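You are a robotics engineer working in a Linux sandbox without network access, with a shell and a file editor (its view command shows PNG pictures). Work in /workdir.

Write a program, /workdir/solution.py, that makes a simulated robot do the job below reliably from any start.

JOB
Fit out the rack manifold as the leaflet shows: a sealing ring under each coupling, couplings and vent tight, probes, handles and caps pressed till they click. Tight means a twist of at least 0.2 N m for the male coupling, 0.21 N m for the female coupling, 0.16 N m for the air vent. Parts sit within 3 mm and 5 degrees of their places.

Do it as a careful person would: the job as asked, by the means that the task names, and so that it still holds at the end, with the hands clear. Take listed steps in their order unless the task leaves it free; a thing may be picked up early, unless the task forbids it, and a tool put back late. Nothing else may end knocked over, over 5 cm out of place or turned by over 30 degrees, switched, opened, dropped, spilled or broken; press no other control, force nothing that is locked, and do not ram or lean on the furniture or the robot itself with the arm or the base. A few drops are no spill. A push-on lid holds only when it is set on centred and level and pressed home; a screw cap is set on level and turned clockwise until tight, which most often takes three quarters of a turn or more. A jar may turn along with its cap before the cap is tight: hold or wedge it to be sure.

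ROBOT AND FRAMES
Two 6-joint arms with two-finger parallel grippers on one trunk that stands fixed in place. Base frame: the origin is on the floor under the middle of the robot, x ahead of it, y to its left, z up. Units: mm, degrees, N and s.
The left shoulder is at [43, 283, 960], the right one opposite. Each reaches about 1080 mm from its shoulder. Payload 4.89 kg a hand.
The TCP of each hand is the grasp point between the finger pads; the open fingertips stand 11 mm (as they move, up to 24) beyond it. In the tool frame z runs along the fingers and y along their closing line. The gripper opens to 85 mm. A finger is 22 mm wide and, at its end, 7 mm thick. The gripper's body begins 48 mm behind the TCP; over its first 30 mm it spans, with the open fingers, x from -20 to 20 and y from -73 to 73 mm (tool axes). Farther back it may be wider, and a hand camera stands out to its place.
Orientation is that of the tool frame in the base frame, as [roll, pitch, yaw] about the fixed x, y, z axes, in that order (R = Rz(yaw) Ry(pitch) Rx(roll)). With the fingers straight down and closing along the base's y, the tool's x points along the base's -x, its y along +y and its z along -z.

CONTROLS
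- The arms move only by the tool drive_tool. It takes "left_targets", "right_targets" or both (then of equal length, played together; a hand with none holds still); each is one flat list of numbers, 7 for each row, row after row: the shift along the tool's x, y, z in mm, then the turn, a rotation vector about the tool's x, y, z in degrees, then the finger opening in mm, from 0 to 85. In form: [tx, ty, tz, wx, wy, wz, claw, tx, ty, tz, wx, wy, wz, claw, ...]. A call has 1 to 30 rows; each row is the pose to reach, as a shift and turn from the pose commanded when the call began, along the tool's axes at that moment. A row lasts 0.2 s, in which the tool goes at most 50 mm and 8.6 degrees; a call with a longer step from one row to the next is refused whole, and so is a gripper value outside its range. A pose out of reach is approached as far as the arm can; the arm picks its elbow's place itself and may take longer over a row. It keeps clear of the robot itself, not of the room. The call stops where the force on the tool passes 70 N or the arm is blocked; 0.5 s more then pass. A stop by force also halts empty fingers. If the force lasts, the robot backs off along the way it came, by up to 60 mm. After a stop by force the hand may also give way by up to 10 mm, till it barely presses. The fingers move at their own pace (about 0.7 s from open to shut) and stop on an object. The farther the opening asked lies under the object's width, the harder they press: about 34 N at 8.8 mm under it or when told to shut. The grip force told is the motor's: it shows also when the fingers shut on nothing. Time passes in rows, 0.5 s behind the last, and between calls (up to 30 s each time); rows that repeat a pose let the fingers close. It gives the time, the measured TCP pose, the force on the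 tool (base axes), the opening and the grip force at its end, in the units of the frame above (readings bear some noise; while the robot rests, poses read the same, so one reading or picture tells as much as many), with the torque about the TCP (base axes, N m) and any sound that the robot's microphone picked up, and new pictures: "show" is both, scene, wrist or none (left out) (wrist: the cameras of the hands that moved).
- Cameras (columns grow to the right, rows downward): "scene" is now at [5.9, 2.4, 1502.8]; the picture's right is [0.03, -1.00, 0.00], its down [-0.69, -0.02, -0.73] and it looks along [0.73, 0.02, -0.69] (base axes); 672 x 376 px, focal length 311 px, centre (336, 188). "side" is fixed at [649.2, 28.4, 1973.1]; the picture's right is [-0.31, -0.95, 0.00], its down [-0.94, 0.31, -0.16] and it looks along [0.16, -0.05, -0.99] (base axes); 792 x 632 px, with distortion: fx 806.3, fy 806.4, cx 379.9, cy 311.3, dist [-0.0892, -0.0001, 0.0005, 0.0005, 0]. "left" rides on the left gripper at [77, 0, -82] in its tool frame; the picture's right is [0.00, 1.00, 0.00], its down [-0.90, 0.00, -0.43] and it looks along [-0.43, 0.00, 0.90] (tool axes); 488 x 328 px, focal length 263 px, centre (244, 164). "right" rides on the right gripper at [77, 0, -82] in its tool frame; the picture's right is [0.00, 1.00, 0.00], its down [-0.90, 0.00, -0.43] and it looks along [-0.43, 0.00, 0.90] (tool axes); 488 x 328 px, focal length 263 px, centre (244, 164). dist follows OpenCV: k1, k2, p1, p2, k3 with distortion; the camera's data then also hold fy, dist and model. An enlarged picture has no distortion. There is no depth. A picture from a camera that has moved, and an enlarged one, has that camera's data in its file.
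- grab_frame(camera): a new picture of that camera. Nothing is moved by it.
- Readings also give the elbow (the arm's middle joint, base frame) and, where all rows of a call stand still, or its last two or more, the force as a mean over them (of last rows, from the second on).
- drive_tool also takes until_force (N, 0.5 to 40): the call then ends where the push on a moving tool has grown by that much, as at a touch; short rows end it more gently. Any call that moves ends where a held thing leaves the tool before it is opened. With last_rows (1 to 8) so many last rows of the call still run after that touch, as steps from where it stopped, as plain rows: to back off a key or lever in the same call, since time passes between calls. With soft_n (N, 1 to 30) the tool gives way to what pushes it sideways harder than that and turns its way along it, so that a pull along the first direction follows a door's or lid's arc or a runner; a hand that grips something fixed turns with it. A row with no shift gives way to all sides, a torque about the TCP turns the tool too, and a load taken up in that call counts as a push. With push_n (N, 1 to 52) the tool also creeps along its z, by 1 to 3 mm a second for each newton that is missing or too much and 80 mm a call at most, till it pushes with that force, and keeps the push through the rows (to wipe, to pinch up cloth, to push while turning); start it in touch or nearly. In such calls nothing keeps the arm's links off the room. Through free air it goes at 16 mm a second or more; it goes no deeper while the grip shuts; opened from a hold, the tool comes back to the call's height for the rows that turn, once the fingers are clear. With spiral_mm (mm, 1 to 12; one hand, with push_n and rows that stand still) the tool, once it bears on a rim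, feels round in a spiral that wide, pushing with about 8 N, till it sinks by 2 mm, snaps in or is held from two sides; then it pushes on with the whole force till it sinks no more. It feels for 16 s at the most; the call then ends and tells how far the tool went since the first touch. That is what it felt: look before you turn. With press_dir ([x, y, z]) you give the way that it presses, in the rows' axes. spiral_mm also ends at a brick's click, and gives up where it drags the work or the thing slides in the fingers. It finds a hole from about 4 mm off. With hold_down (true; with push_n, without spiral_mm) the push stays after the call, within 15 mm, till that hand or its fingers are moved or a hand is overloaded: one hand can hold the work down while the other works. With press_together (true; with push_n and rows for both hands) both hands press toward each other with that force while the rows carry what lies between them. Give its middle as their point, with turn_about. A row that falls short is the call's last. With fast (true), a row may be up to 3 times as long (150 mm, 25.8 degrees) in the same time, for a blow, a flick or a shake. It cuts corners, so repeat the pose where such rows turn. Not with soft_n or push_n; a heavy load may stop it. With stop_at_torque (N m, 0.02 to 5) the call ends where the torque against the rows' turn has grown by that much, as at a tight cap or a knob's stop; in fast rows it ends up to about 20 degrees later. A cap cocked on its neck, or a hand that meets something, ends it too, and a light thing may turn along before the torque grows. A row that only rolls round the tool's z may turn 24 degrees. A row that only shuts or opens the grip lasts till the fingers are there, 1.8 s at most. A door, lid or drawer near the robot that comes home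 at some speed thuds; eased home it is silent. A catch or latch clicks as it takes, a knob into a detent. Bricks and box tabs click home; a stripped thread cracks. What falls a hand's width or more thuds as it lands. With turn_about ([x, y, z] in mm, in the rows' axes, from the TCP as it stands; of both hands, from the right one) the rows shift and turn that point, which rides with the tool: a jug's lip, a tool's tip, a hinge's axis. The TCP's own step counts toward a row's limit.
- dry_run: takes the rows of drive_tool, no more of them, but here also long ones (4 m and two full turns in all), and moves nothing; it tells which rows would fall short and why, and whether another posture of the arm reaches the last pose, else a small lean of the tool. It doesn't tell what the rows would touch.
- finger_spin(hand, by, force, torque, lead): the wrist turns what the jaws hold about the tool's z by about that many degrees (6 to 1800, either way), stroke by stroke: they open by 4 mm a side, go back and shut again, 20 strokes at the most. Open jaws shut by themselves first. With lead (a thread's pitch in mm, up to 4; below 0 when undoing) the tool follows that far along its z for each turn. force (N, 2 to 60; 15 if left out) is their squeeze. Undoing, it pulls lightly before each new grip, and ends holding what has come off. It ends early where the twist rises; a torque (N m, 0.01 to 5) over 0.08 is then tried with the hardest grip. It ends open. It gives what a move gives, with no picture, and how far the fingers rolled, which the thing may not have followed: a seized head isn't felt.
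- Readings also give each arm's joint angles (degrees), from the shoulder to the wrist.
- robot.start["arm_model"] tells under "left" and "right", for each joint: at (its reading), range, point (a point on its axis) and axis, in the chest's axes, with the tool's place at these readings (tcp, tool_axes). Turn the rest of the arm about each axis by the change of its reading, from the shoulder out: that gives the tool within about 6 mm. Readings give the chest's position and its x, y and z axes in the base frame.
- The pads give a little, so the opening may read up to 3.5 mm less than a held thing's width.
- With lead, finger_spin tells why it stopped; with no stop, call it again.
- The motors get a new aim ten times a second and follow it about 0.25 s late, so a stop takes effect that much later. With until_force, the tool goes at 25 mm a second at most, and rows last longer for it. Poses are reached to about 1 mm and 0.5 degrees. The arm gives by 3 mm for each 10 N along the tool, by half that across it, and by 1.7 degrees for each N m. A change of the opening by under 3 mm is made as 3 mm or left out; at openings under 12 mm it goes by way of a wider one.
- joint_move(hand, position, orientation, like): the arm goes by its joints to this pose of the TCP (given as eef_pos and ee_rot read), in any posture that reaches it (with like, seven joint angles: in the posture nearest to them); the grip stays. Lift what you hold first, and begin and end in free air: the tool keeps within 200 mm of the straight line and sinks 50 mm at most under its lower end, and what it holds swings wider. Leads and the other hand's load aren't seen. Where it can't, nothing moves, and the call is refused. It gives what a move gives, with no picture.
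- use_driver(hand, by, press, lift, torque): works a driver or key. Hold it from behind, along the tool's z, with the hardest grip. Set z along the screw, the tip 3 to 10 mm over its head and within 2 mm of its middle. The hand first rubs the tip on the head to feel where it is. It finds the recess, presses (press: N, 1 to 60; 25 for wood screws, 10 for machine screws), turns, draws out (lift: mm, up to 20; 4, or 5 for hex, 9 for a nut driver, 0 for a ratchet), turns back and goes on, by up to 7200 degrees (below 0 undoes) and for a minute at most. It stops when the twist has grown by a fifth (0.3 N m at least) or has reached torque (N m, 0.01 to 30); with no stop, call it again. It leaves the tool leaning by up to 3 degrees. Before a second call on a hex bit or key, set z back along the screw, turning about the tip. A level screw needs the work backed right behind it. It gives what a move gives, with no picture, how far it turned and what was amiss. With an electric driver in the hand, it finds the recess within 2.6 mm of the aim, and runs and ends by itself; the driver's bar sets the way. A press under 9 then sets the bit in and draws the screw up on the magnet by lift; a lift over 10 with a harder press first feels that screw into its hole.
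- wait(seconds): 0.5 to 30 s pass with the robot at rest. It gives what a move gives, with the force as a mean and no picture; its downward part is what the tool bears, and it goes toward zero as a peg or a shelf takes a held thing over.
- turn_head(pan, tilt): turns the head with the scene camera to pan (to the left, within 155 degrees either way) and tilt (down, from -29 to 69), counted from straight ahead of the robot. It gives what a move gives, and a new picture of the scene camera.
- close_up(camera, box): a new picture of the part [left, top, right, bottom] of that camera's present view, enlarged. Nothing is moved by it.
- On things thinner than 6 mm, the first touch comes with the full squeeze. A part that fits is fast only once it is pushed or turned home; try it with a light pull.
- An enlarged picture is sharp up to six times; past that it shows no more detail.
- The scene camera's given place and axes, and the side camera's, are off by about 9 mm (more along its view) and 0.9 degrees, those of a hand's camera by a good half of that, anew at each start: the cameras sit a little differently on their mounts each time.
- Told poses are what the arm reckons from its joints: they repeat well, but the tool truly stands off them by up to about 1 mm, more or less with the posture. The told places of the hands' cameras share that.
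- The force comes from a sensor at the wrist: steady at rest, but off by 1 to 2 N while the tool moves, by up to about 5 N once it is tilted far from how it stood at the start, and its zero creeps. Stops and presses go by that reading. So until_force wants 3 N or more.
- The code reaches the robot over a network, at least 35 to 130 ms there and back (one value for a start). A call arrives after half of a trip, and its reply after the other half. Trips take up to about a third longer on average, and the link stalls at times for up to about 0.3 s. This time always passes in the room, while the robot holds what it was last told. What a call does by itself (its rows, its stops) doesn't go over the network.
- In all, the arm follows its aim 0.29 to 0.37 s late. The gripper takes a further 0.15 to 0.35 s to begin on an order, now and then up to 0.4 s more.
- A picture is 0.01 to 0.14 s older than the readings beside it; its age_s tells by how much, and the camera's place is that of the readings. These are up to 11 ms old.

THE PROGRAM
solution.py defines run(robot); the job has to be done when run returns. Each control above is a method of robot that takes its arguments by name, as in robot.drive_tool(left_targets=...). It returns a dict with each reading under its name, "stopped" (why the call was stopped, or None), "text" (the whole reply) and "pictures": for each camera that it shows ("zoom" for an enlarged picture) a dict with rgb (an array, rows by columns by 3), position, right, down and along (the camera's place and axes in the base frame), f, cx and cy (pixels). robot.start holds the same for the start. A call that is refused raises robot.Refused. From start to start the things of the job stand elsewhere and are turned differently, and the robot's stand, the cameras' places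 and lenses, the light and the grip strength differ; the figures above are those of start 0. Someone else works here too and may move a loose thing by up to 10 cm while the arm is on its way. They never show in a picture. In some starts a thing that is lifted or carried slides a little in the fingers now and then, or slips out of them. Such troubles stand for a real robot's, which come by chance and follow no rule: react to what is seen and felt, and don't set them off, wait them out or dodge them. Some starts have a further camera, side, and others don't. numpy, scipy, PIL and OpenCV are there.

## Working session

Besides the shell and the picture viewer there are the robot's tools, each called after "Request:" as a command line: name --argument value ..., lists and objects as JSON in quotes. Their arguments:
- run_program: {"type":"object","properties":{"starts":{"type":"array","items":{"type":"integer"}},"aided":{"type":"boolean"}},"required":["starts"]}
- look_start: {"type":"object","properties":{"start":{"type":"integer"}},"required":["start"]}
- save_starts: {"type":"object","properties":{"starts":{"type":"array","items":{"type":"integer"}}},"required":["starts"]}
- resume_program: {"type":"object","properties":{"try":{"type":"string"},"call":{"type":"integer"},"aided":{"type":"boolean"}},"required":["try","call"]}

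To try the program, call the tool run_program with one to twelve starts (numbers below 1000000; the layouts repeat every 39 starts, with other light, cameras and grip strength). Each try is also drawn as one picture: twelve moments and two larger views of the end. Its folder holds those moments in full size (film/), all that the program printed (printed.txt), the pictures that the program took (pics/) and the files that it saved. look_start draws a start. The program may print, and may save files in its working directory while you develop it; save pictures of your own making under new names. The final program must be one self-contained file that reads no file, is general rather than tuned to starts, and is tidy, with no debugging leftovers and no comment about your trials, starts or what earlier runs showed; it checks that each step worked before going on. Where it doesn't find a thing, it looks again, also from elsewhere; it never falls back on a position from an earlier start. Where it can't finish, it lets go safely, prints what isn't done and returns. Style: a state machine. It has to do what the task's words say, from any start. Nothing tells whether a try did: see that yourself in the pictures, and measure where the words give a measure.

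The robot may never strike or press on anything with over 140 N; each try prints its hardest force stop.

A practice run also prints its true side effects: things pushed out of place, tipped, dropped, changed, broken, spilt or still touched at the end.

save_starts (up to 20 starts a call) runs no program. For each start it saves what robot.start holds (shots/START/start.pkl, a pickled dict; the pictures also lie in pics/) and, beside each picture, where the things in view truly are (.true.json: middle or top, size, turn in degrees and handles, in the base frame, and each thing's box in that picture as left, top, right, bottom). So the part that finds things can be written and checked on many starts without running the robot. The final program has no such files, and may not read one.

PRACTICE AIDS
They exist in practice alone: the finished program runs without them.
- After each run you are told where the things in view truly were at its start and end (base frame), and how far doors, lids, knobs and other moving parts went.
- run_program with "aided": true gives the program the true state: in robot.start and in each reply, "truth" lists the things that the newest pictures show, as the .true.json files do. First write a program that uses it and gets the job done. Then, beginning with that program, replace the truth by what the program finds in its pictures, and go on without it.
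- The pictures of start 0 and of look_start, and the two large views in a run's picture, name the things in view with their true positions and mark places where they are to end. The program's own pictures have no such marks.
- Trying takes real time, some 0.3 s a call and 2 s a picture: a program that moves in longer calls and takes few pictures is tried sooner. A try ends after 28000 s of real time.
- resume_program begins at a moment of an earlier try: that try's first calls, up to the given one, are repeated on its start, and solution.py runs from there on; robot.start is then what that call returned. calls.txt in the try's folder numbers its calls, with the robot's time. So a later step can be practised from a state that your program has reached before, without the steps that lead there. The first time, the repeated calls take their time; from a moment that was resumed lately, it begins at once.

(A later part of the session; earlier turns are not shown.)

```bash
cd /workdir && cat src/j_survey.py
```

```text
# ---------------------------------------------------------------------------
# Finding the manifold, calibrating the hand cameras on it, and surveying the table
# ---------------------------------------------------------------------------

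MARKS = manifold_marks()


def spot_manifold(world, views):
    """The manifold's pose by its coloured bands and valves, and how well they match."""
    band = MARKS.pieces[0].middle
    shifts = level_shifts(12, 3.0)
    results = [(None, 0.0)]
    for view in views:
        patches = {}
        for colour in BAR_Y:
            _, _, stats, centres = cv2.connectedComponentsWithStats((view.contrasts[colour] > 0.5).astype(np.uint8))
            points = view.on_level(centres[1:], world.level + BAR_TOP)
            sizes = stats[1:, cv2.CC_STAT_AREA] / np.array([view.scale(p) for p in points]) ** 2
            patches[colour] = points[world.on_table(points, 0) & (sizes > 120)] if len(points) else []
        for red, blue in itertools.product(patches["red"], patches["blue"]):
            if abs(norm(red - blue) - 2 * BAR_Y["red"]) < 28:
                sights = [(v, hidden_from(v, red, [])) for v in views if v.shows((red + blue) / 2)]
                starts = [pose(red, turn(EZ, bearing(red - blue) - 90 + yaw)) @ pose(-band) for yaw in range(-20, 21, 4)]
                for score, T in search(MARKS, [shifted(T, (world.level - T[2, 3]) * EZ) for T in starts], shifts, sights, 1):
                    results.append((refine(MARKS, T, sights, FLAT), score))
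    return max(results, key=lambda r: r[1])


def sight_ports(arm, ports, reach):
    """Close-ups of the ports in view, as (view, port, pixel of its middle)."""
    world, found = arm.world, []
    for port in ports:
        centre = world.place(port)
        if arm.camera.outlook().shows(centre, 25):
            view = arm.camera.close_up(centre, 2 * (port.rims[1][0] + reach) + 8)
            at, support = find_rims(view, centre, port.rims, reach, hidden_from(view, centre, world.known(world.manifold)))
            if support > 0.4:
                found.append((view, port, view.project(at)))
    return found


def solve_mount(arm, sightings):
    """Fits the camera's mount and the manifold's pose to the sightings; returns the typical miss in mm."""
    world = arm.world
    before = world.manifold.pose

    def misses(x):
        mount, T = twist(x[:6]), before @ flat_pose(*x[6:])
        out = []
        for view, port, pixel in sightings:
            view.mount, point = mount, apply(T, port.top)
            out.append((view.project(point) - pixel) / view.scale(point))
        return np.concatenate(out)

    slack = np.array([6, 6, 12, 0.7, 0.7, 0.7, 30, 30, 0.01, 5])
    fit = least_squares(lambda x: np.r_[misses(x), 0.15 * x / slack], np.r_[untwist(arm.camera.mount), np.zeros(4)],
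                        loss="soft_l1", f_scale=0.3)
    arm.camera.mount = twist(fit.x[:6])
    world.move_manifold(before @ flat_pose(*fit.x[6:]))
    return float(np.percentile(abs(misses(fit.x)), 80))


def find_manifold(arm):
    """Looks at the place where the manifold should be and finds its rough pose."""
    world, eyes = arm.world, []
    for distance in (330, 420):
        view = arm.look(apply(world.manifold.pose, MARKS.middle * (0.5, 1, 1)), distance, 0.9 * distance, eyes)
        T, score = spot_manifold(world, [view])
        if score > 0.35:
            world.move_manifold(T)
            return view
        eyes.append(view.eye)
    raise Setback(f"the {arm.name} camera does not see the manifold")


def fingertips_on(arm, point):
    """The handiest pose with the closed fingertips on this point, or None."""
    poses = shifted(spins(15) @ fingers_down(finger_tip(0) * EZ), point)
    usable = poses[arm.model.reaches(shifted(poses, 22 * EZ), 3)]
    for T in sorted(usable, key=arm.effort):
        if arm.room([T], 0, arm.world.known(), spacing=7.0, fingers=False) > 6:
            return T
    return None


def touch_down(arm, T, give):
    """Lowers the fingertips from over this pose; returns how much higher than it they touched."""
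    arm.settle(shifted(T, give * EZ))
    if not arm.feel(shifted(T, -give * EZ), 4, 1.2):
        return -math.inf
    return arm.pose[2, 3] - T[2, 3]


def touch_level(arm):
    """Takes the table's height from a touch on the manifold."""
    world = arm.world
    for port in [*WELLS.values(), *VALVES.values()]:
        T = fingertips_on(arm, world.place(port))
        if T is not None:
            arm.travel(shifted(T, 22 * EZ), 0)
            error = touch_down(arm, T, 10)
            arm.rise(30)
            if math.isfinite(error):
                world.level += error
                world.move_manifold(shifted(world.manifold.pose, error * EZ))
                return


def calibrate(arm):
    """Finds how the hand's camera sits, by moving and turning the hand over the manifold."""
    world = arm.world
    arm.camera.balance = colour_balance(find_manifold(arm).rgb)
    spot = min((apply(world.manifold.pose, (x, 0, 66.6)) for x in (0, 30, 60, 90)),
               key=lambda p: abs(norm((p - arm.base)[:2]) - 700))
    out = unit((spot - arm.base) * (1, 1, 0))
    side = np.cross(EZ, out)
    ports = sorted(RIMMED_PORTS, key=lambda port: norm(world.place(port) - spot))[:5]
    sightings = []
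    for ahead, aside, distance, roll, lean in ((0, 0, 150, 0, 0), (0, 55, 150, 100, 0), (-60, 0, 150, 180, 0),
                                               (0, -55, 150, -100, 0), (0, 0, 110, -100, 25), (0, 0, 75, 60, 0)):
        R = turn(-side, lean) @ frame(-EZ, heading(bearing(side) + roll))
        arm.travel(arm.within_reach(pose(spot + ahead * out + aside * side - distance * R[:, 2], R)), 85)
        sightings += sight_ports(arm, ports, 16 if len(sightings) < 6 else 6)
        if sightings:
            solve_mount(arm, sightings)
    if len(sightings) < 10:
        raise Setback(f"the {arm.name} camera sees too few ports")
    touch_level(arm)
    miss = solve_mount(arm, sightings)
    if DEBUG: log('calibrated', arm.name, len(sightings), 'miss %.2f' % miss, untwist(arm.camera.mount), 'level %.1f' % world.level, world.manifold.pose[:3, 3], '%.2f' % bearing(world.manifold.pose[:3, 0]))
    if miss > 0.8:
        raise Setback(f"the {arm.name} camera's calibration does not add up")


def overview(arm):
    """Pictures of the arm's half of the table from above."""
    views, middle = [], np.clip(arm.world.manifold.middle[1], -130, 130)
    for k, y in enumerate((90, 290, 490)):
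        for x in (610, 790, 970)[::-1 if k % 2 else 1]:
            views.append(arm.look(np.array([x, middle + y * arm.sign, arm.world.level]), 370, 330))
    return views


def mosaic(views, paint, z, low, high, step):
    """How surely the level z has this paint, rows along y and columns along x; NaN where no view shows it."""
    x, y = np.meshgrid(np.arange(low[0], high[0], step), np.arange(low[1], high[1], step))
    points = np.stack([x, y, np.full_like(x, z)], -1)
    total, count = np.zeros(x.shape), np.zeros(x.shape)
    for view in views:
        pixels = view.project(points)
        hand = cover(view, [apply(t.pose, piece.corners) for t in view.gripper for piece in t.shape.pieces], 8)
        weight = ~lookup(hand, pixels, True) * view.rays(pixels)[..., 2] ** 6
        total, count = total + weight * lookup(view.share(paint), pixels), count + weight
    return np.where(count > 0, total / np.maximum(count, 1e-9), np.nan)


def spot_faces(world, views, paint, height, half, yaws, most, edge_only=False):
    """The poses of up to so many level rectangles of one paint; of a leaning board only the front edge counts."""
    step, rim = 4.0, 14.0
    low, high = world.AREA[0] - 100, world.AREA[1] + 100
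    image = np.nan_to_num(mosaic(views, paint, world.level + height, low, high, step) * 2 - 1).astype(np.float32)
    span = np.arange(-int((norm(half) + 2 * rim) / step), int((norm(half) + 2 * rim) / step) + 1) * step
    grid = np.stack([*np.meshgrid(span, span), np.zeros((len(span),) * 2)], -1)
    scores = []
    for yaw in yaws:
        local = (grid @ turn(EZ, yaw))[..., :2]
        outside = (abs(local) - half).max(-1)
        ring = (outside / step + 0.5).clip(0, 1) * (outside < rim) * ~(edge_only & (local[..., 0] > 0))
        face = (0.5 - outside / step).clip(0, 1) * np.where(outside > -rim, 1, 0.3)
        scores.append(cv2.filter2D(image, -1, 0.6 * face / face.sum() - 0.4 * ring / ring.sum(), borderType=cv2.BORDER_CONSTANT))
    scores, found = np.array(scores), []
    while len(found) < most and scores.max() > 0.5:
        k, row, column = np.unravel_index(scores.argmax(), scores.shape)
        found.append(flat_pose(low[0] + column * step, low[1] + row * step, world.level, yaws[k]))
        rows, columns = np.ogrid[:scores.shape[1], :scores.shape[2]]
        scores[:, np.hypot(rows - row, columns - column) * step < 1.8 * min(half)] = 0
    return found


def find_fixtures(world, views):
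    """Finds the trays, the cartons and the leaflet."""
    def fitted(name, shape, T):
        sights = [(v, hidden_from(v, T[:3, 3], [world.manifold])) for v in views if v.shows(apply(T, shape.corners)).mean() > 0.3]
        outline = Shape(shape.pieces[0])
        return Thing(name, shape, refine(outline, T, sights, FLAT, (8, 6, 4, 3)))

    rows, columns = np.nonzero(ndimage.binary_opening(mosaic(views, "table", world.level, *world.AREA, 5.0) > 0.5, iterations=3))
    world.table = ConvexHull(world.AREA[0] + 5.0 * np.c_[columns, rows]).equations
    quarter = np.arange(-45, 45, 3.0)
    trays = sorted(spot_faces(world, views, "black", 10, (95, 87), quarter, 2), key=lambda T: -T[1, 3])
    world.fixtures = [fitted("tray", RING_TRAY if T[1, 3] > world.manifold.middle[1] else SOCKET_TRAY, T) for T in trays]
    world.fixtures += [fitted("carton", CARTON, T) for T in spot_faces(world, views, "tan", 63, CARTON.high[:2], quarter, 4)]
    world.fixtures += [Thing("leaflet", LEAFLET, T @ pose((-20, 0, 0)))
                       for T in spot_faces(world, views, "white", 0, (20, 210), np.arange(-20, 20.1, 1.0), 1, True)]


def inspect(arm, point):
    """Looks closely at a place from two sides and takes stock of the parts there."""
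    world, views = arm.world, []
    for _ in range(2):
        arm.travel(arm.vantage(point, 235, [view.eye for view in views[:1]], world.loose()), 85)
        whole = arm.camera.picture()
        for thing in world.displaced(whole):
            raise Upset(f"the {thing.name} has been moved")
        spots = [part.middle for part in world.loose() if part.pose is not None and norm(part.middle - point) < 70]
        spots += [spot for colour in world.MISTAKEN_FOR for _, spot, _ in world.strays(whole, colour) if norm(spot - point) < 125]
        taken = []
        for spot in sorted([point] + spots, key=lambda p: norm(p - point))[:9]:
            if whole.shows(spot, 25) and not any(view.shows(spot, 34 * view.scale(spot)) for view in taken):
                taken.append(arm.camera.close_up(spot, 115))
        views += taken
    world.take_stock(views)
    return views


def leads(world, views):
    """Places where the views show something that may be one of the missing parts, the likeliest first."""
    colours = {part.colour for part in world.loose() if part.pose is None}
    found = [(size, spot, colour) for view in views for colour in colours for size, spot, _ in world.strays(view, colour)]
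    votes = [sum(min(size, 300) for size, other, paint in found if paint == colour and norm(other - spot) < 20)
             / max(sum(view.shows(spot, 20) for view in views), 1) for _, spot, colour in found]
    return [found[k][1] for k in np.argsort(votes)[::-1]]


def hiding_places(world):
    """Places that the overview shows badly: round the manifold and the cartons, and the table's near side."""
    spots = [apply(world.manifold.pose, (x, y, 0)) for x in (-100, 100) for y in (-70, 70)]
    spots += [apply(carton.pose, (x, 0, 0)) for carton in world.fixtures if carton.name == "carton" for x in (-90, 90)]
    spots += [np.array([world.AREA[0, 0] + 60, y, world.level]) for y in (-450, -150, 150, 450)]
    return sorted(spots, key=lambda spot: spot[1])
```

```bash
cd /workdir && cat src/k_grips.py src/l_handling.py
```

```text
# ---------------------------------------------------------------------------
# Planning how to take a part and where to set it down
# ---------------------------------------------------------------------------

@dataclass
class Pick:
    """The grip is the tool's pose in the part's frame; the hand comes in and leaves along the way out."""
    hold: Hold
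    grip: np.ndarray
    opening: float
    way_out: np.ndarray
    cost: float


def spins(step):
    return np.array([flat_pose(0, 0, 0, a) for a in range(0, 360, step)])


@functools.lru_cache(None)
def grips_by(hold, shape):
    """For each direction of the fingers, the grips that meet this hold and nothing wider, with their costs."""
    patch = np.array(list(itertools.product(*(np.arange(-h, h + 0.01, 1.0) for h in hold.half))))
    skin = carried(spins(15)[:4] if hold.is_round else [np.eye(4)], shape.skin(2.0)).reshape(-1, 3) - hold.middle
    wider = skin[abs(skin @ hold.across) > hold.width / 2 + 0.5]
    u, depth = (a.reshape(-1, 1) for a in np.meshgrid(np.arange(-14, 14.1, 2), np.arange(-6, 22.1, 1.5)))
    groups = []
    for angle in range(0, 360, 10):
        for side in (1,) if hold.is_round else (1, -1):
            R = frame(turn(hold.across, angle) @ np.roll(hold.across, 1), side * hold.across)
            p, w = patch @ R, wider @ R
            touching = (np.minimum(11 - abs(p[:, 0] - u), np.minimum(depth - p[:, 2], 37 - depth + p[:, 2])) / 4).clip(0, 1)
            contact = touching.sum(1) if hold.is_round else 17 * (touching.sum(1) / min(len(patch), 120)).clip(0, 1) ** 2
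            blocked = ((abs(w[:, 0] - u) < 12.2) & (depth - w[:, 2] > -1.2)).any(1) | (depth[:, 0] - (skin @ R)[:, 2].min() > 48)
            good = (contact >= 5.5) & ~blocked
            centre = (touching @ patch)[good] / touching.sum(1)[good, None] + hold.middle
            costs = hold.cost + 5 * np.maximum(1 - contact[good] / 17, 0) + norm(centre - shape.middle) / 16
            offsets = np.c_[u, 0 * u, depth - finger_tip(hold.width)][good]
            if good.any():
                groups.append((shifted(pose(hold.middle, R), offsets @ R.T), costs))
    return groups


def any_grips(part, hold):
    """The grips by this hold that come from above, with their costs."""
    up = part.pose[2, :3]
    rolls = flat_pose(0, 0, 0, bearing(up)) @ spins(12) if hold.is_round else np.eye(4)[None]
    grips, costs = [np.zeros((0, 4, 4))], [np.zeros(0)]
    for group, cost in grips_by(hold, part.shape):
        for roll in rolls:
            _, slope, down = up @ (roll @ group[0])[:3, :3]
            if abs(slope) < 0.45 and down < -0.45:
                grips.append(roll @ group)
                costs.append(cost + (math.degrees(math.acos(-max(down, -1))) / 42) ** 2 + 6 * slope ** 2)
    return np.concatenate(grips), np.concatenate(costs)


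def top_grips(part, tips):
    """The grips straight along the part's axis, with the fingertips at this height on it."""
    hold = part.kind.holds[0]
    return spins(10 if hold.is_round else 180) @ fingers_down((0, 0, tips + finger_tip(hold.width)))


def way_out(arm, part, T, opening):
    """A direction in which hand and part can leave this pose, or None."""
    world, others = arm.world, arm.world.known(part)
    inward = unit((arm.base - T[:3, 3]) * (1, 1, 0))
    steps = np.array([0, 3, 7, 12, 18, 26, 36, 48, 60.0])[:, None]
    if arm.room(T[None], opening, others, spacing=9.0, fingers=False).min() < 3:
        return None
    for way in [EZ, -T[:3, 2], unit(EZ + 0.5 * inward)] + [unit(EZ + heading(a)) for a in range(0, 360, 60)]:
        poses = shifted(T, steps * way)
        load = world.clearance(carried(shifted(part.pose, steps * way), part.shape.skin(4.0)), others, 4.0).min(1)
        if (arm.model.reaches(poses, 5).all() and load.min() > min(load[0], 1.0) - 0.4
                and world.clearance(carried(poses, finger_shape(round(opening)).skin(3.0)), world.known(), 4.0).min() > 0.2
                and arm.room(poses[::2], opening, others, spacing=12.0, fingers=False).min() > 2.5):
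            return way
    return None


def best_pick(arm, part, hold, grips, costs, onward, bound=np.inf):
    """The cheapest of these grips that touches nothing else and from which onward(hold, grip) finds a way on."""
    world, others = arm.world, arm.world.known(part)
    poses = part.pose @ grips
    lowest = carried(poses, finger_shape(round(hold.width)).corners)[..., 2].min(-1) - world.level
    usable = arm.model.reaches(poses, 10) & (lowest > 0.25) & np.isfinite(costs)
    grips, poses = grips[usable], poses[usable]
    costs = costs[usable] + 1.5 * np.maximum(2.2 - lowest[usable], 0) + arm.effort(poses) / 8
    best, checks, failures = None, 0, collections.Counter()
    order = np.argsort(costs)
    for batch in np.split(order, range(400, len(order), 400)):
        if not len(batch) or costs[batch[0]] >= bound or checks > 60:
            break
        options, closed = [], None
        for gap, penalty in ((0, 0), (2.2, 1.6), (3.5, 0.7), (6, 0)):
            tips = finger_shape(round(min(hold.width + 2 * gap, 85))).skin(4.5)
            clear = world.gaps(carried(poses[batch], tips), others, 4.0).min(-1)
            closed = clear if closed is None else closed
            clear = np.minimum(clear, closed + 1)
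            batch, clear, closed = batch[clear > 0.4], clear[clear > 0.4], closed[clear > 0.4]
            if not len(batch):
                break
            options += [(costs[k] + penalty + 0.3 * (4 - c) ** 2, k, gap) for k, c in zip(batch, clear) if gap]
        for cost, k, gap in sorted(options):
            direction = tuple(np.round(grips[k, :3, 1:3], 2).ravel())
            if cost >= bound or checks > 60:
                break
            if failures[direction] < 3:
                opening = min(hold.width + 2 * gap, 85)
                further = onward(hold, grips[k])
                way = way_out(arm, part, poses[k], opening) if further is not None else None
                checks += further is not None
                failures[direction] += 1 if way is None else 3
                if way is not None and cost + further < bound:
                    best = Pick(hold, grips[k], opening, way, cost + further)
                    bound = best.cost
    return best


def free_spots(arms, part):
    """Places on the bare table where these arms have room to work, the best first, with their costs."""
    world = arms[0].world
    spots = np.array([(x, y, world.level) for x in np.arange(420, 1000, 20.0) for y in np.arange(-500, 501, 20.0)])
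    spots = spots[world.on_table(spots, 70)]
    room = world.gaps(spots + 8 * EZ, world.known(part) + world.reserved, 150.0)
    spans = np.array([norm((spots - arm.base)[:, :2]) for arm in arms])
    costs = ((150 - room) / 55) ** 2 + (((spans - 600) / 130) ** 2).max(0) + norm(spots - world.manifold.middle) / 400
    costs[(room < 45) | (spans.max(0) > 870)] = np.inf
    chosen = []
    for k in np.argsort(costs):
        if np.isfinite(costs[k]) and len(chosen) < 5 and all(norm(spots[k] - spot) > 70 for spot, _ in chosen):
            chosen.append((spots[k], costs[k]))
    return chosen


def lying_up(part, grip):
    """The direction in the part that points up once it is laid down from this grip."""
    if part.kind is HANDLE:
        return -EY if grip[1, 2] > 0 else EY
    return unit(-grip[:3, 2] * (1, 1, 0) + 1e-6 * grip[:3, 0])


def best_place(arm, part, hold, grip, up, spots, start):
    """The tool's pose, and its cost, that sets the part down on a free spot with this direction of it up."""
    if up @ grip[:3, 2] > -0.25 or abs(up @ grip[:3, 1]) > 0.3 or not spots:
        return None
    world, others = arm.world, arm.world.known(part)
    rest = frame(up, np.roll(up, 1) + (0.1, 0.2, 0.3)).T
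    height = -((part.shape.corners - part.shape.middle) @ up).min()
    held = spins(15) @ pose((0, 0, height), rest) @ pose(-part.shape.middle) @ grip
    opening = min(hold.width + 14, 85)
    if min(carried(held[0], s.corners)[:, 2].min() - margin for s, margin in (
            (finger_shape(round(hold.width)), 0.8), (link_shape(round(opening)), 4), (hand_shape(), 6))) < 0:
        return None
    poses = np.concatenate([shifted(held, spot) for spot, _ in spots])
    costs = np.repeat([cost - spots[0][1] for _, cost in spots], len(held)) + arm.effort(poses, start) / 3
    costs += (np.maximum(abs(arm.model.solve(poses)[0][:, 4] - 90) - 35, 0) / 20) ** 2
    usable = np.flatnonzero(arm.model.reaches(poses, 25) & arm.model.reaches(shifted(poses, 70 * EZ), 15))
    for k in usable[np.argsort(costs[usable])][:40]:
        if arm.room(poses[k][None], opening, others, spacing=16.0, table=False).min() > 12:
            return poses[k], costs[k]
    return None


def plan_move(arm, part, stand, spots):
    """A pick from which the part can be stood up, or else laid down, on one of the spots."""
    best = None

    def onward(hold, grip):
        place = best_place(arm, part, hold, grip, EZ if stand else lying_up(part, grip), spots, part.pose @ grip)
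        return None if place is None else place[1] / 3

    for hold in part.kind.holds:
        grips, costs = any_grips(part, hold)
        if stand:
            lean = np.degrees(np.arccos(-grips[:, 2, 2].clip(-1, 1)))
            costs = np.where((lean < 75) & (abs(grips[:, 2, 1]) < 0.1), costs + (lean / 50) ** 2, np.inf)
        best = best_pick(arm, part, hold, grips, costs, onward, best.cost if best else np.inf) or best
    return best


def best_fit(arm, part, hold, grip, seats, start):
    """Among the part's seated poses, the tool pose that is free, and its cost."""
    others, opening = arm.world.known(part), min(hold.width + 10, 85)
    poses = seats @ grip
    costs = arm.effort(poses, start) / 3 + (np.maximum(abs(arm.model.solve(poses)[0][:, 4] - 90) - 35, 0) / 20) ** 2
    usable = np.flatnonzero(arm.model.reaches(poses, 4) & arm.model.reaches(shifted(poses, 35 * EZ), 3))
    best = None
    for k in usable[np.argsort(costs[usable])]:
        if best and costs[k] > best[1]:
            break
        room = arm.room(shifted(poses[k], np.outer((0, 15, 35), EZ)), opening, others, spacing=7.0, fingers=False).min()
        tips = arm.world.gaps(apply(poses[k], finger_shape(round(opening)).skin(3.0)), others, 6.0).min()
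        cost = costs[k] + max(12 - room, 0) / 3
        if room > 4 and tips > 0.8 and (best is None or cost < best[1]):
            best = poses[k], cost
    return best


def seats_of(world, job, hold, grip):
    """The poses in which the part may end in its place; a ring is let go with the fingertips just over the lip."""
    seat = world.manifold.pose @ job.seat
    if job.kind in RINGS:
        seat = shifted(seat, (job.mouth - job.home + max(0.7 + finger_tip(hold.width) - grip[2, 3], 0.3)) * EZ)
    return seat @ spins(10 if hold.is_round else 180)


def plan_fitting(arm, job, part):
    """A pick from which the part can go straight into its place: slanted for a probe, else along its axis."""
    hold, rise = part.kind.holds[0], part.pose[2, 2]

    def onward(hold, grip):
        fit = best_fit(arm, part, hold, grip, seats_of(arm.world, job, hold, grip), part.pose @ grip)
        return None if fit is None else fit[1] / 3

    if part.kind is PROBE and abs(rise) < 0.002:
        grips, costs = any_grips(part, hold)
        lean = np.degrees(np.arccos(-grips[:, 2, 2].clip(-1, 1)))
        lowest = carried(grips, finger_shape(round(hold.width)).corners)[..., 2].min(-1)
        costs = np.where((lean < 65) & (lowest > hold.middle[2] - hold.half[2] + 1), costs + (lean / 50) ** 2, np.inf)
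    elif rise > (0.97 if part.kind in RINGS else 0.9999):
        levels = [top_grips(part, part.kind.tips + higher) for higher in (0, 1.2)]
        grips, costs = np.concatenate(levels), np.repeat((0.0, 3.0), len(levels[0]))
    else:
        return None
    return best_pick(arm, part, hold, grips, costs, onward)


# ---------------------------------------------------------------------------
# Taking parts and setting them down
# ---------------------------------------------------------------------------

def look_before_taking(arm, part):
    """Makes sure that the part is still there; an upright one is measured once more."""
    view = arm.camera.close_up(part.middle, 2 * part.shape.radius + 35)
    sights = arm.world.sights([view], part.middle, part)
    if not sights or judge(part.shape, part.pose, sights)[1] < 0.3:
        return
    upright = part.pose[2, 2] > 0.9999
    T = refine(part.shape, part.pose, sights, FLAT) if upright else arm.world.settle(part, part.pose, sights)[0]
    quality, seen = judge(part.shape, T, sights)
    moved = norm(view.project(apply(T, part.shape.middle)) - view.project(part.middle)) / view.scale(part.middle)
    if DEBUG: log('  pre-grasp', part.name, 'q %.2f seen %.2f moved %.1f' % (quality, seen, moved), 'turn %.1f' % angle_between(T[:3, 2], part.pose[:3, 2]))
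    if quality < 0.25 or moved > 3 or angle_between(T[:3, 2], part.pose[:3, 2]) > 10:
        raise Setback(f"the {part.name} is not where it was")
    if upright and seen > 0.7:
        part.pose = T


def still_holds(arm):
    return arm.load is not None and abs(arm.opening - arm.grip_width) < 4 and arm.reading("finger_force") > 6


def measure_load(arm, part):
    """Looks at the held part and brings its pose in the hand up to date; returns how far its ends had shifted."""
    if not still_holds(arm):
        raise Setback(f"the {part.name} has slipped")
    before = arm.pose @ arm.load.pose
    view = arm.camera.close_up(apply(before, part.shape.middle), 2 * part.shape.radius + 20)
    view.gripper = view.gripper[:2]
    sights = [(view, hidden_from(view, apply(before, part.shape.middle), []))]
    closing = arm.pose[:3, 1]
    axes = frame(before[:3, 2], closing) if abs(before[:3, 2] @ closing) < 0.5 else arm.pose[:3, :3]
    shape = probe("steel") if part.kind is PROBE else part.shape
    T = refine(shape, before, sights, (2, 0.5, 2, 1, 6, 15), axes=axes)
    quality = judge(shape, T, sights)[0]
    ends = [(0, 0, 0), (0, 0, part.shape.high[2])]
    shift = norm(view.project(apply(T, ends)) - view.project(apply(before, ends))).max() / view.scale(T[:3, 3])
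    if DEBUG: log('  in hand', part.name, 'q %.2f (%.2f)' % (quality, judge(shape, before, sights)[0]), 'open', arm.opening, 'shift %.1f' % shift, (apply(T, part.shape.middle) - apply(before, part.shape.middle)) @ arm.pose[:3, :3], 'axis', (T[:3, 2] - before[:3, 2]) @ arm.pose[:3, :3] * 57.3); keep('hand', view, part, before, T, arm)
    if quality < 0.25 or shift < 2.0:
        return 0.0
    arm.load.pose = inverse(arm.pose) @ T
    return shift


def take(arm, part, pick):
    arm.travel(shifted(part.pose @ pick.grip, 60 * pick.way_out), pick.opening)
    look_before_taking(arm, part)
    T = part.pose @ pick.grip
    above = shifted(T, 60 * pick.way_out)
    arm.glide(shifted(T, 40 * pick.way_out))
    if arm.feel(T, 7, 5.0):
        if DEBUG: log('  met', arm.pose[:3, 3] - T[:3, 3], arm.force)
        arm.glide(above)
        raise Setback(f"the fingers met something on their way to the {part.name}")
    arm.settle(T)
    width = arm.set_claw(pick.hold.width - (2 if part.kind in RINGS else 9))
    if DEBUG: log('  grip', part.name, 'width', width, 'of', pick.hold.width, 'force', arm.reading('finger_force'), 'tilt %.0f' % angle_between(T[:3, 2], -EZ), 'cost %.1f' % pick.cost, 'patch on pad', apply(inverse(pick.grip), pick.hold.middle) - (0, 0, finger_tip(pick.hold.width)), 'F', arm.force)
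    if not -3.5 < width - pick.hold.width < 2 or arm.reading("finger_force") < 6:
        arm.set_claw(pick.opening)
        arm.glide(above)
        raise Setback(f"the fingers did not close on the {part.name}")
    held = inverse(arm.pose) @ part.pose
    held[1, 3] -= apply(held, pick.hold.middle)[1]
    arm.load, arm.grip_width = Thing(part.name, part.shape, held), width
    part.lose(part.middle)
    arm.glide(shifted(T, 10 * pick.way_out), step=5.0)
    arm.glide(above, step=25.0)
    measure_load(arm, part)


def let_go(arm, part, gap=7.0):
    """Opens the fingers and takes them straight up, clear of the part."""
    part.pose, arm.load = arm.pose @ arm.load.pose, None
    arm.set_claw(min(arm.opening + 2 * gap, 85))
    top = apply(part.pose, part.shape.corners)[:, 2].max()
    arm.rise(8, 8.0)
    arm.rise(max(top + 32 - arm.aim[2, 3], 10))


def set_down(arm, part, hold, stand, spots):
    """Stands the held part up on one of the spots, or lays it down there."""
    grip = inverse(arm.load.pose)
    ups = [EZ] * stand + [lying_up(part, grip), unit(-grip[:3, 2])]
    place = next(filter(None, (best_place(arm, part, hold, grip, up, spots, arm.aim) for up in ups)), None)
    if place is None:
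        raise Setback(f"there is no place to set the {part.name} down")
    T = place[0]
    arm.travel(shifted(T, 35 * EZ))
    if measure_load(arm, part):
        T = pose(T[:3, 3], (T @ inverse(grip) @ inverse(arm.load.pose))[:3, :3])
        arm.glide(shifted(T, 35 * EZ))
    if arm.feel(shifted(T, 5 * EZ), 7, 5.0) and arm.pose[2, 3] - T[2, 3] > 12:
        arm.rise(30)
        raise Upset(f"something is in the way of the {part.name}")
    touched = arm.feel(shifted(T, -4 * EZ), 3.5, 1.0)
    if DEBUG: log('  set down', part.name, touched, 'dz %.1f' % (arm.pose[2, 3] - T[2, 3]), 'F', arm.force, 'tilt %.0f' % angle_between(T[:3, 2], -EZ), T[:3, 3])
    let_go(arm, part)
```

```bash
cd /workdir && cat src/m_mounting.py src/n_machine.py
```

```text
# ---------------------------------------------------------------------------
# Working on the manifold
# ---------------------------------------------------------------------------

def spare_reach(arm, points):
    """How many mm farther the arm could reach with its fingers down at working height over these points."""
    tools = shifted(fingers_down((0, 0, arm.world.level + 165)), np.asarray(points) * (1, 1, 0))
    return arm.model.solve(tools)[1]


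def plan_drag(arms, ports):
    """The shortest shift of the manifold that brings these ports within reach, and the parts in its way."""
    world = arms[0].world
    manifold, shifts = world.manifold, level_shifts(180, 10.0)
    places = np.array([world.place(port) for port in ports]) + shifts[:, None]
    spare = np.max([spare_reach(arm, places) for arm in arms], 0).min(1)
    costs = norm(shifts) + 8 * np.maximum(28 - spare, 0)
    skin = apply(manifold.pose, manifold.shape.skin(14.0))
    things = [thing for thing in world.fixtures + world.loose() if thing.pose is not None]
    needed = [min(world.gaps(skin, [thing]).min() - 0.5, 5.0) for thing in things]
    best = (math.inf, None, [])
    for k in np.argsort(costs)[:250]:
        if costs[k] < best[0] and spare[k] > 12:
            swept = skin + np.linspace(0, 1, 12)[:, None, None] * shifts[k]
            met = [thing for thing, gap in zip(things, needed) if world.gaps(swept, [thing], 6.0).min() < gap]
            cost = costs[k] + sum(60 if isinstance(thing, Part) else 1000 for thing in met)
            if cost < best[0]:
                best = cost, shifts[k], [thing for thing in met if isinstance(thing, Part)]
    if best[1] is None:
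        raise Setback("the manifold cannot be brought within reach")
    return best[1:]


def plan_bar_grip(arms, shift):
    """An arm and a pose in which it can take one of the bars and shift the manifold."""
    world = arms[0].world
    M = world.manifold.pose
    poses = [fingers_down(apply(M, (x, y, 24 + finger_tip(36))), side * M[:3, 1])
             for x in (-148, -66, 6, 63, 113) for y in BAR_Y.values() for side in (1, -1)]
    options = [(abs(np.cross(T[:3, 3] - M[:3, 3], unit(shift))[2]) + 3 * arm.effort(T), k, arm, T)
               for k, (arm, T) in enumerate(itertools.product(arms, poses))]
    for *_, arm, T in sorted(options):
        way = np.array([T, shifted(T, 60 * EZ), shifted(T, shift), shifted(T, shift + 60 * EZ)])
        if (arm.model.reaches(way, 10).all() and arm.room(way[:2], 54, world.known(), spacing=6.0).min() > 3
                and arm.room(way[2:], 54, world.fixtures).min() > 3):
            return arm, T
    raise Setback("there is no place to take the manifold by")


def drag(arm, T, shift):
    arm.travel(shifted(T, 60 * EZ), 54)
    if arm.feel(T, 7, 5.0):
        raise Upset("the fingers met something on their way to the bar")
    arm.set_claw(26)
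    start = arm.pose[:3, 3]
    arm.feel(shifted(arm.aim, shift), 35, 4.0)
    arm.world.move_manifold(shifted(arm.world.manifold.pose, (arm.pose[:3, 3] - start) * (1, 1, 0)))
    arm.set_claw(54)
    arm.rise(65)


def sight_place(arm, job, eyes):
    """Looks at the job's place; returns the view and how far off the place lies, or None if it doesn't show."""
    world, port = arm.world, job.port
    centre = world.place(port)
    if job.kind in CAPS or job.kind is HANDLE:
        carrier = job.needs.part if job.kind in CAPS else Thing("valve", VALVE, world.manifold.pose @ pose((port.x, port.y, 0)))
        view = arm.look(carrier.middle, 200, 70, eyes, [carrier])
        sights = [(view, hidden_from(view, carrier.middle, world.known(carrier, world.manifold)))]
        T, quality = find_upright(carrier.shape, carrier.pose, sights, 8, (0, 20, 40) if job.kind in CAPS else (0,))
        at = centre + T[:3, 3] - carrier.pose[:3, 3]
    else:
        view = arm.look(centre, 190, 2 * port.rims[1][0] + 24, eyes, [job.part])
        others = world.known(world.manifold, job.part, job.needs and job.needs.part)
        at, quality = find_rims(view, centre, port.rims, 7, hidden_from(view, centre, others))
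    if DEBUG: log('  place', job, at - centre, 'q %.2f' % quality)
    return view, (at - centre) * (1, 1, 0) if quality > 0.3 else None


def locate_place(arm, job):
    """Corrects the manifold's position by a look at the job's place; a large correction needs a second look."""
    world, eyes, offsets = arm.world, [], [np.zeros(3)]
    for _ in range(3):
        view, offset = sight_place(arm, job, eyes)
        eyes.append(view.eye)
        if offset is not None:
            if norm(offset) < 2.5 or any(norm(offset - other) < 1.5 for other in offsets):
                world.move_manifold(shifted(world.manifold.pose, offset))
                return view
            offsets.append(offset)
    raise Upset(f"the place for the {job} is not where it was")


def ring_offset(world, job, view):
    """How far the ring of this job lies off the middle of its port; infinite if it isn't there."""
    seat = world.manifold.pose @ job.seat
    sights = [(view, hidden_from(view, seat[:3, 3], world.known(world.manifold, job.part)))]
    T, quality = find_upright(job.part.shape, seat, sights, 4)
    if DEBUG: log('  ring', (T - seat)[:3, 3], 'q %.2f' % quality)
    return norm((T - seat)[:2, 3]) if quality > 0.3 else math.inf


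def insert(arm, job, part):
    """Lowers the held part into its place, feeling for the opening if it meets the rim."""
    hold, grip = part.kind.holds[0], inverse(arm.load.pose)
    fit = best_fit(arm, part, hold, grip, seats_of(arm.world, job, hold, grip), arm.aim)
    if fit is None:
        raise Setback(f"there is no room to fit the {job}")
    T, depth = fit[0], job.mouth - job.home
    arm.travel(shifted(T, (depth + 16) * EZ))
    if measure_load(arm, part):
        raise Setback(f"the {part.name} has slid in the fingers")
    if job.kind in RINGS:
        arm.settle(shifted(T, 3 * EZ))
        arm.glide(shifted(arm.aim, (T[2, 3] - arm.pose[2, 3]) * EZ))
        return
    arm.settle(shifted(T, (depth + 6) * EZ))
    arm.feel(shifted(arm.aim, -(depth + 8) * EZ), 4, 1.0)
    for reach in (4, 6, None):
        left = arm.pose[2, 3] - T[2, 3]
        if DEBUG: log('  lowered', job, 'left %.1f of %.1f' % (left, depth), (arm.pose - T)[:2, 3], 'F', arm.force)
        if left < 0.68 * depth:
            return
        if reach:
            r = arm.drive([arm.aim] * 2, push_n=10, spiral_mm=reach, press_dir=(-arm.aim[2, :3]).tolist())
            if DEBUG: log('  spiral', r['stopped'])
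    arm.rise(depth + 15)
    raise Setback(f"the {job} does not go in")


def screw_home(arm, job):
    """Turns the part between the fingers until the twist says that it is tight."""
    for _ in range(3):
        z = arm.pose[2, 3]
        reply = arm.act("finger_spin", by=1800, force=25, torque=job.torque, lead=job.pitch)
        if DEBUG: log('  spin', reply['stopped'], reply.get('fingers rolled'), reply.get('strokes'), 'dz %.1f' % (arm.pose[2, 3] - z), 'open', arm.opening)
        if reply["stopped"]:
            break
    arm.set_claw(job.kind.holds[0].width + 14)
    arm.rise(40)
    if "torque" not in (reply["stopped"] or ""):
        raise Setback(f"the {job} does not get tight")


def top_of(world, job):
    height = 20.0 if job.kind is HANDLE else job.part.shape.high[2]
    return apply(world.manifold.pose @ job.seat, height * EZ)


def touch_top(arm, job):
    """Sets the closed fingertips on the part; returns their pose for a part that is home, and how much higher it is."""
    T = fingertips_on(arm, top_of(arm.world, job))
    if T is None:
        raise Setback(f"the fingertips do not reach the {job}")
    arm.travel(shifted(T, 22 * EZ), 0)
    proud = touch_down(arm, T, 14)
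    if DEBUG: log('  top', job, 'proud %.1f' % proud)
    return T, proud


def press_home(arm, job):
    """Presses on the part, harder and harder, until it clicks; returns how far it still stands proud."""
    T, proud = touch_top(arm, job)
    for force in (15, 25, 35, 45, 52) if math.isfinite(proud) else ():
        if "snap" in arm.link.sounds:
            break
        arm.drive([arm.aim] * 6, push_n=force)
        if DEBUG: log('  press', force, '%.1f' % (arm.pose[2, 3] - T[2, 3]), arm.force)
    arm.rise(6, 6.0)
    proud = touch_down(arm, T, max(arm.pose[2, 3] - T[2, 3], 4))
    if DEBUG: log('  pressed', job, 'proud %.1f' % proud)
    arm.rise(30)
    return proud


def examine(arm, job):
    """Looks at a fitted part from two sides; returns its pose in the frame of its seat, or None if it is gone."""
    world, part, views = arm.world, job.part, []
    for _ in range(2):
        views.append(arm.look(part.middle, 210, 2 * part.shape.radius + 30, [view.eye for view in views], [part]))
    sights = [(view, hidden_from(view, part.middle, world.known(part))) for view in views]
    start = find_upright(part.shape, part.pose, sights, 5, (0, 20, 40) if job.torque else (0,))[0]
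    T = refine(part.shape, start, sights, (4, 4, 4, 8, 8, 10))
    quality = judge(part.shape, T, sights)[0]
    off = inverse(world.manifold.pose @ job.seat) @ T
    if DEBUG: log('  examine', job, 'q %.2f' % quality, apply(off, part.shape.middle) - part.shape.middle, 'lean %.1f yaw %.1f' % (angle_between(off[:3, 2], EZ), wrap(bearing(off[:3, 0]), 180)))
    return off if quality > 0.3 else None


# ---------------------------------------------------------------------------
# The state machine
# ---------------------------------------------------------------------------

State = enum.Enum("State", "SPOT_MANIFOLD CALIBRATE SURVEY TAKE_STOCK CHOOSE_JOB BRING_NEARER LOCATE SEARCH PLAN "
                           "MOVE_PART FIT SCREW PRESS CHECK RECOVER REVIEW FINISH END")


class Assembly:
    """Each state has a method of its name, which does the state's work and returns the next state."""

    JOB_SETBACKS, JOB_MOVES, ALL_SETBACKS = 8, 10, 45

    def __init__(self, robot):
        self.link, self.world, self.jobs = Link(robot), World(), make_jobs()
        self.arms = [Arm(self.link, name, self.world) for name in ("left", "right")]
        self.head = Camera(self.link, "scene")
        self.arm, self.job, self.part, self.pick, self.stand = self.arms[0], None, None, None, False
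        self.uncalibrated, self.surveyed = list(self.arms), False
        self.views, self.visited = [], []
        self.setbacks = self.reviews = 0

    def run(self):
        state = State.SPOT_MANIFOLD
        while state is not State.END:
            if DEBUG: trace(self, state)
            try:
                state = getattr(self, state.name.lower())()
            except Setback as setback:
                state = self.set_back(state, setback)

    def set_back(self, state, setback):
        print(f"Setback: {setback}.")
        if DEBUG: log('SETBACK', state.name, self.job, '|', setback)
        self.setbacks += 1
        if self.job:
            self.job.setbacks += 1
        if isinstance(setback, Upset) or (self.job and self.job.setbacks % 3 == 0):
            self.surveyed = False
        return State.RECOVER if self.setbacks < self.ALL_SETBACKS else State.FINISH

    def use(self, arm):
        """Makes this the working arm, with the other one out of its way."""
        for other in self.arms:
            if other is not arm:
                self.arm = other
                other.park()
        self.arm = arm
        return arm

    def nearest_arms(self, point):
        """The arms, the one that is better placed for this point first."""
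        return sorted(self.arms, key=lambda arm: norm((point - arm.base)[:2]) - 40 * (arm is self.arm))

    def fitters(self, job):
        place = self.world.place(job.port)
        return [arm for arm in self.nearest_arms(place) if spare_reach(arm, place) > 8]

    def spots(self):
        """Free spots from which the present job's part can go on to its place."""
        fitters = self.fitters(self.job) if self.job else []
        return free_spots([self.arm] + (fitters[:1] if self.arm not in fitters else []), self.part)

    def spot_manifold(self):
        for arm in self.arms:
            arm.park()
        middle = np.r_[self.world.AREA.mean(0), self.world.level + BAR_TOP]
        for pan, aside in ((None, 0), (20, 300), (-20, -300), (0, 0)):
            if pan is not None:
                self.link.call("turn_head", pan=pan, tilt=45)
                self.head.whole = self.head.picture()
            T, score = spot_manifold(self.world, [self.head.close_up(middle + aside * EY, 460)])
            if DEBUG: log('  scene score %.2f' % score)
            if score > 0.3:
                self.world.move_manifold(T)
                return State.CALIBRATE if self.uncalibrated else State.SURVEY
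        raise Setback("the manifold is not in sight")

    def calibrate(self):
        while self.uncalibrated:
            calibrate(self.use(self.uncalibrated[0]))
            self.uncalibrated.pop(0)
        return State.SURVEY

    def survey(self):
        world = self.world
        if world.fixtures:
            find_manifold(self.use(self.nearest_arms(world.manifold.middle)[0]))
        arms = sorted(self.arms, key=lambda arm: arm is not self.arm)
        self.views, self.visited = [view for arm in arms for view in overview(self.use(arm))], []
        find_fixtures(world, self.views)
        if DEBUG: log('  fixtures', [(f.name, f.pose[:2, 3].round(), round(bearing(f.pose[:3, 0]))) for f in world.fixtures])
        self.surveyed = True
        return State.TAKE_STOCK

    def take_stock(self):
        """Inspects the places where the last wide views show something of a missing part's colour."""
        spots = [spot for spot in leads(self.world, self.views) if all(norm(spot - old) > 25 for old in self.visited)]
        if not spots or len(self.visited) > 30:
            if DEBUG: stock(self)
            return State.CHOOSE_JOB
        spot = min(spots[:8], key=lambda p: (self.nearest_arms(p)[0] is not self.arm, norm(p - self.arm.aim[:3, 3])))
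        self.visited.append(spot)
        inspect(self.use(self.nearest_arms(spot)[0]), spot)
        return State.TAKE_STOCK

    def open_jobs(self):
        return [job for job in self.jobs if not job.done and job.setbacks < self.JOB_SETBACKS]

    def choose_job(self):
        self.job = job = next((job for job in self.open_jobs() if job.needs is None or job.needs.done), None)
        if job is None:
            return State.REVIEW
        if not all(self.fitters(other) for other in self.open_jobs()) and (job.setbacks < 3 or not self.fitters(job)):
            return State.BRING_NEARER
        return State.CHECK if job.part else State.LOCATE

    def bring_nearer(self):
        """Drags the manifold to where the arms reach all its ports, after clearing the way."""
        world = self.world
        shift, in_the_way = plan_drag(self.arms, [job.port for job in self.open_jobs()])
        if DEBUG: log('  drag', shift, [p.name for p in in_the_way])
        world.reserved = [Thing("manifold", world.manifold.shape, shifted(world.manifold.pose, shift))]
        self.count_move()
        if in_the_way:
            return self.clear_away(in_the_way)
        arm, T = plan_bar_grip(self.arms, shift)
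        drag(self.use(arm), T, shift)
        find_manifold(arm)
        world.reserved, self.job.moves = [], self.job.moves - 0.5
        return State.CHOOSE_JOB

    def count_move(self):
        self.job.moves += 1
        if self.job.moves > self.JOB_MOVES:
            raise Setback(f"the {self.job} does not come any nearer to being fitted")

    def locate(self):
        """Chooses a part for the job and measures how it lies now."""
        job, place = self.job, self.world.place(self.job.port)
        parts = [part for part in self.world.loose() if (part.kind, part.colour) == (job.kind, job.colour)]
        self.part = part = min(parts, key=lambda p: math.inf if p.pose is None else norm(p.middle - place))
        if part.pose is None:
            return State.SEARCH
        self.count_move()
        inspect(self.use(self.nearest_arms(part.middle)[0]), part.middle)
        if DEBUG: log('  located', part.name, part.pose is not None and (part.middle, part.pose[:3, 2], round(float(part.quality), 2)))
        return State.LOCATE if part.pose is None else State.PLAN

    def search(self):
        """Looks for a missing part: round where it was last, then all over the table, then from other sides."""
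        job, place = self.job, self.part.last_seen
        job.searches += 1
        self.views, self.visited = [], []
        if place is not None:
            self.part.last_seen, place = None, np.r_[place[:2], self.world.level]
            job.searches -= 1
            arm = self.use(self.nearest_arms(place)[0])
            for _ in range(2):
                self.views.append(arm.look(place, 340, 400, [view.eye for view in self.views]))
        elif job.searches % 2:
            return State.SURVEY
        elif job.searches < 5:
            for spot in hiding_places(self.world):
                arm, eyes = self.use(self.nearest_arms(spot)[0]), [spot + 300 * EZ] * (job.searches > 2)
                self.views.append(arm.look(spot, 300, 400, eyes))
        else:
            job.setbacks = self.JOB_SETBACKS
            raise Setback(f"the {self.part.name} is nowhere to be seen")
        return State.TAKE_STOCK

    def plan(self):
        """Fits the part if it lies right for that; else stands it up, lays it in the open, or clears its neighbours."""
        job, part = self.job, self.part
        for arm in self.nearest_arms(part.middle):
            self.pick = plan_fitting(arm, job, part) if arm in self.fitters(job) else None
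            if self.pick:
                self.use(arm)
                return State.FIT
        if self.choose_move(part.kind is not PROBE):
            return State.MOVE_PART
        skin = apply(part.pose, part.shape.skin(6.0))
        gaps = {other: self.world.gaps(skin, [other], 60.0).min() for other in self.world.loose()
                if other is not part and other.pose is not None}
        return self.clear_away(sorted((other for other in gaps if gaps[other] < 45), key=gaps.get))

    def choose_move(self, may_stand):
        """Finds an arm and a pick for moving the present part to a free spot; tells whether there is one."""
        working = self.arm
        for self.arm in self.nearest_arms(self.part.middle):
            spots = self.spots()
            standing = plan_move(self.arm, self.part, True, spots) if may_stand else None
            lying = plan_move(self.arm, self.part, False, spots) if not standing or standing.cost > 9 else None
            if DEBUG: log('  moves', self.arm.name, standing and round(standing.cost, 1), lying and round(lying.cost, 1))
            self.stand = bool(standing and (not lying or standing.cost < lying.cost + 6))
            self.pick = standing if self.stand else lying
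            if self.pick:
                self.use(self.arm)
                return True
        self.arm = working
        return False

    def clear_away(self, parts):
        for self.part in parts:
            inspect(self.use(self.nearest_arms(self.part.middle)[0]), self.part.middle)
            if self.part.pose is None:
                return State.CHOOSE_JOB
            if self.choose_move(self.part.kind is not PROBE):
                return State.MOVE_PART
        raise Setback(f"there is no way to get at what is needed for the {self.job}")

    def move_part(self):
        take(self.arm, self.part, self.pick)
        set_down(self.arm, self.part, self.pick.hold, self.stand, self.spots())
        return State.CHOOSE_JOB

    def fit(self):
        arm, job, part = self.arm, self.job, self.part
        take(arm, part, self.pick)
        view = locate_place(arm, job)
        if job.torque and job.needs and ring_offset(self.world, job.needs, view) > 3:
            job.needs.done = False
            raise Setback(f"the ring for the {job} is not in its seat")
        self.link.sounds.clear()
        insert(arm, job, part)
        job.part, part.seat = part, inverse(self.world.manifold.pose) @ arm.pose @ arm.load.pose
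        if job.torque:
            part.pose, arm.load = arm.pose @ arm.load.pose, None
            return State.SCREW
        let_go(arm, part, 2.5 if job.kind in RINGS else 5.0)
        return State.CHECK if job.kind in RINGS else State.PRESS

    def screw(self):
        arm, job = self.arm, self.job
        screw_home(arm, job)
        proud = touch_top(arm, job)[1]
        arm.rise(30)
        return self.fastened(proud)

    def press(self):
        proud = press_home(self.arm, self.job)
        if "snap" not in self.link.sounds:
            raise Setback(f"the {self.job} has not clicked")
        return self.fastened(proud)

    def fastened(self, proud):
        job = self.job
        if abs(proud) > (5.0 if DEBUG else 2.0):
            raise Setback(f"the {job} is not down in its place")
        job.part.seat, job.done = job.seat, True
        self.world.move_manifold(self.world.manifold.pose)
        return State.CHECK

    def check(self):
        """Looks at the part in its place; one that sits askew counts as loose again, one not yet fast is fastened."""
        job, part, world = self.job, self.job.part, self.world
        arm = self.arm if self.arm in self.fitters(job) else self.use(self.fitters(job)[0])
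        if job.kind in RINGS:
            job.done = ring_offset(world, job, locate_place(arm, job)) < 2.0
            off = np.eye(4) if job.done else None
        else:
            off = examine(arm, job)
        if off is None or norm(apply(off, part.shape.middle)[:2]) > 4 or angle_between(off[:3, 2], EZ) > 9:
            job.part, job.done = None, False
            part.lose(world.place(job.port))
            raise Setback(f"the {job} does not sit in its place")
        if job.done:
            part.seat = job.seat @ flat_pose(0, 0, 0, bearing(off[:3, 0]))
            world.move_manifold(world.manifold.pose)
            print(f"Fitted: the {job}.")
            return State.CHOOSE_JOB
        world.move_manifold(shifted(world.manifold.pose, world.manifold.pose[:3, :3] @ apply(off, part.shape.middle) * (1, 1, 0)))
        if not job.torque:
            return State.PRESS
        T = min(world.manifold.pose @ shifted(job.seat, off[2, 3] * EZ) @ top_grips(part, job.kind.tips), key=arm.effort)
        arm.travel(shifted(T, 45 * EZ), job.kind.holds[0].width + 14)
        if arm.feel(T, 7, 5.0):
            raise Setback(f"the fingers met something on their way to the {job}")
        return State.SCREW

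    def recover(self):
        """Gets the hand free and empty, then takes up the work where it stands."""
        arm = self.arm
        if arm.load and not still_holds(arm):
            self.part.lose(arm.pose[:3, 3])
            arm.load = None
        if arm.room([arm.aim], arm.opening, self.world.known(), arm.load) < 15:
            arm.drive(arm.rows_to(arm.aim, arm.within_reach(shifted(arm.aim, 50 * EZ), 3), 5.0), until_force=20)
        if arm.load:
            set_down(arm, self.part, self.pick.hold, self.part.kind is not PROBE, self.spots())
        if self.uncalibrated or self.world.manifold.pose is None:
            return State.SPOT_MANIFOLD
        return State.CHOOSE_JOB if self.surveyed else State.SPOT_MANIFOLD

    def review(self):
        return State.FINISH

    def finish(self):
        """Lets go of whatever is held, takes both hands clear and reports."""
        for arm in sorted(self.arms, key=lambda arm: arm is not self.arm):
            try:
                if arm.load:
                    arm.feel(shifted(arm.aim, (self.world.level - arm.aim[2, 3]) * EZ), 5, 5.0)
                    let_go(arm, self.part)
                arm.park()
            except Setback as setback:
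                print(f"The {arm.name} arm stays where it is: {setback}.")
        left = [str(job) for job in self.jobs if not job.done]
        print("Not done: " + "; ".join(left) + "." if left else "The manifold is fitted out.")
        return State.END


def run(robot):
    Assembly(robot).run()
```

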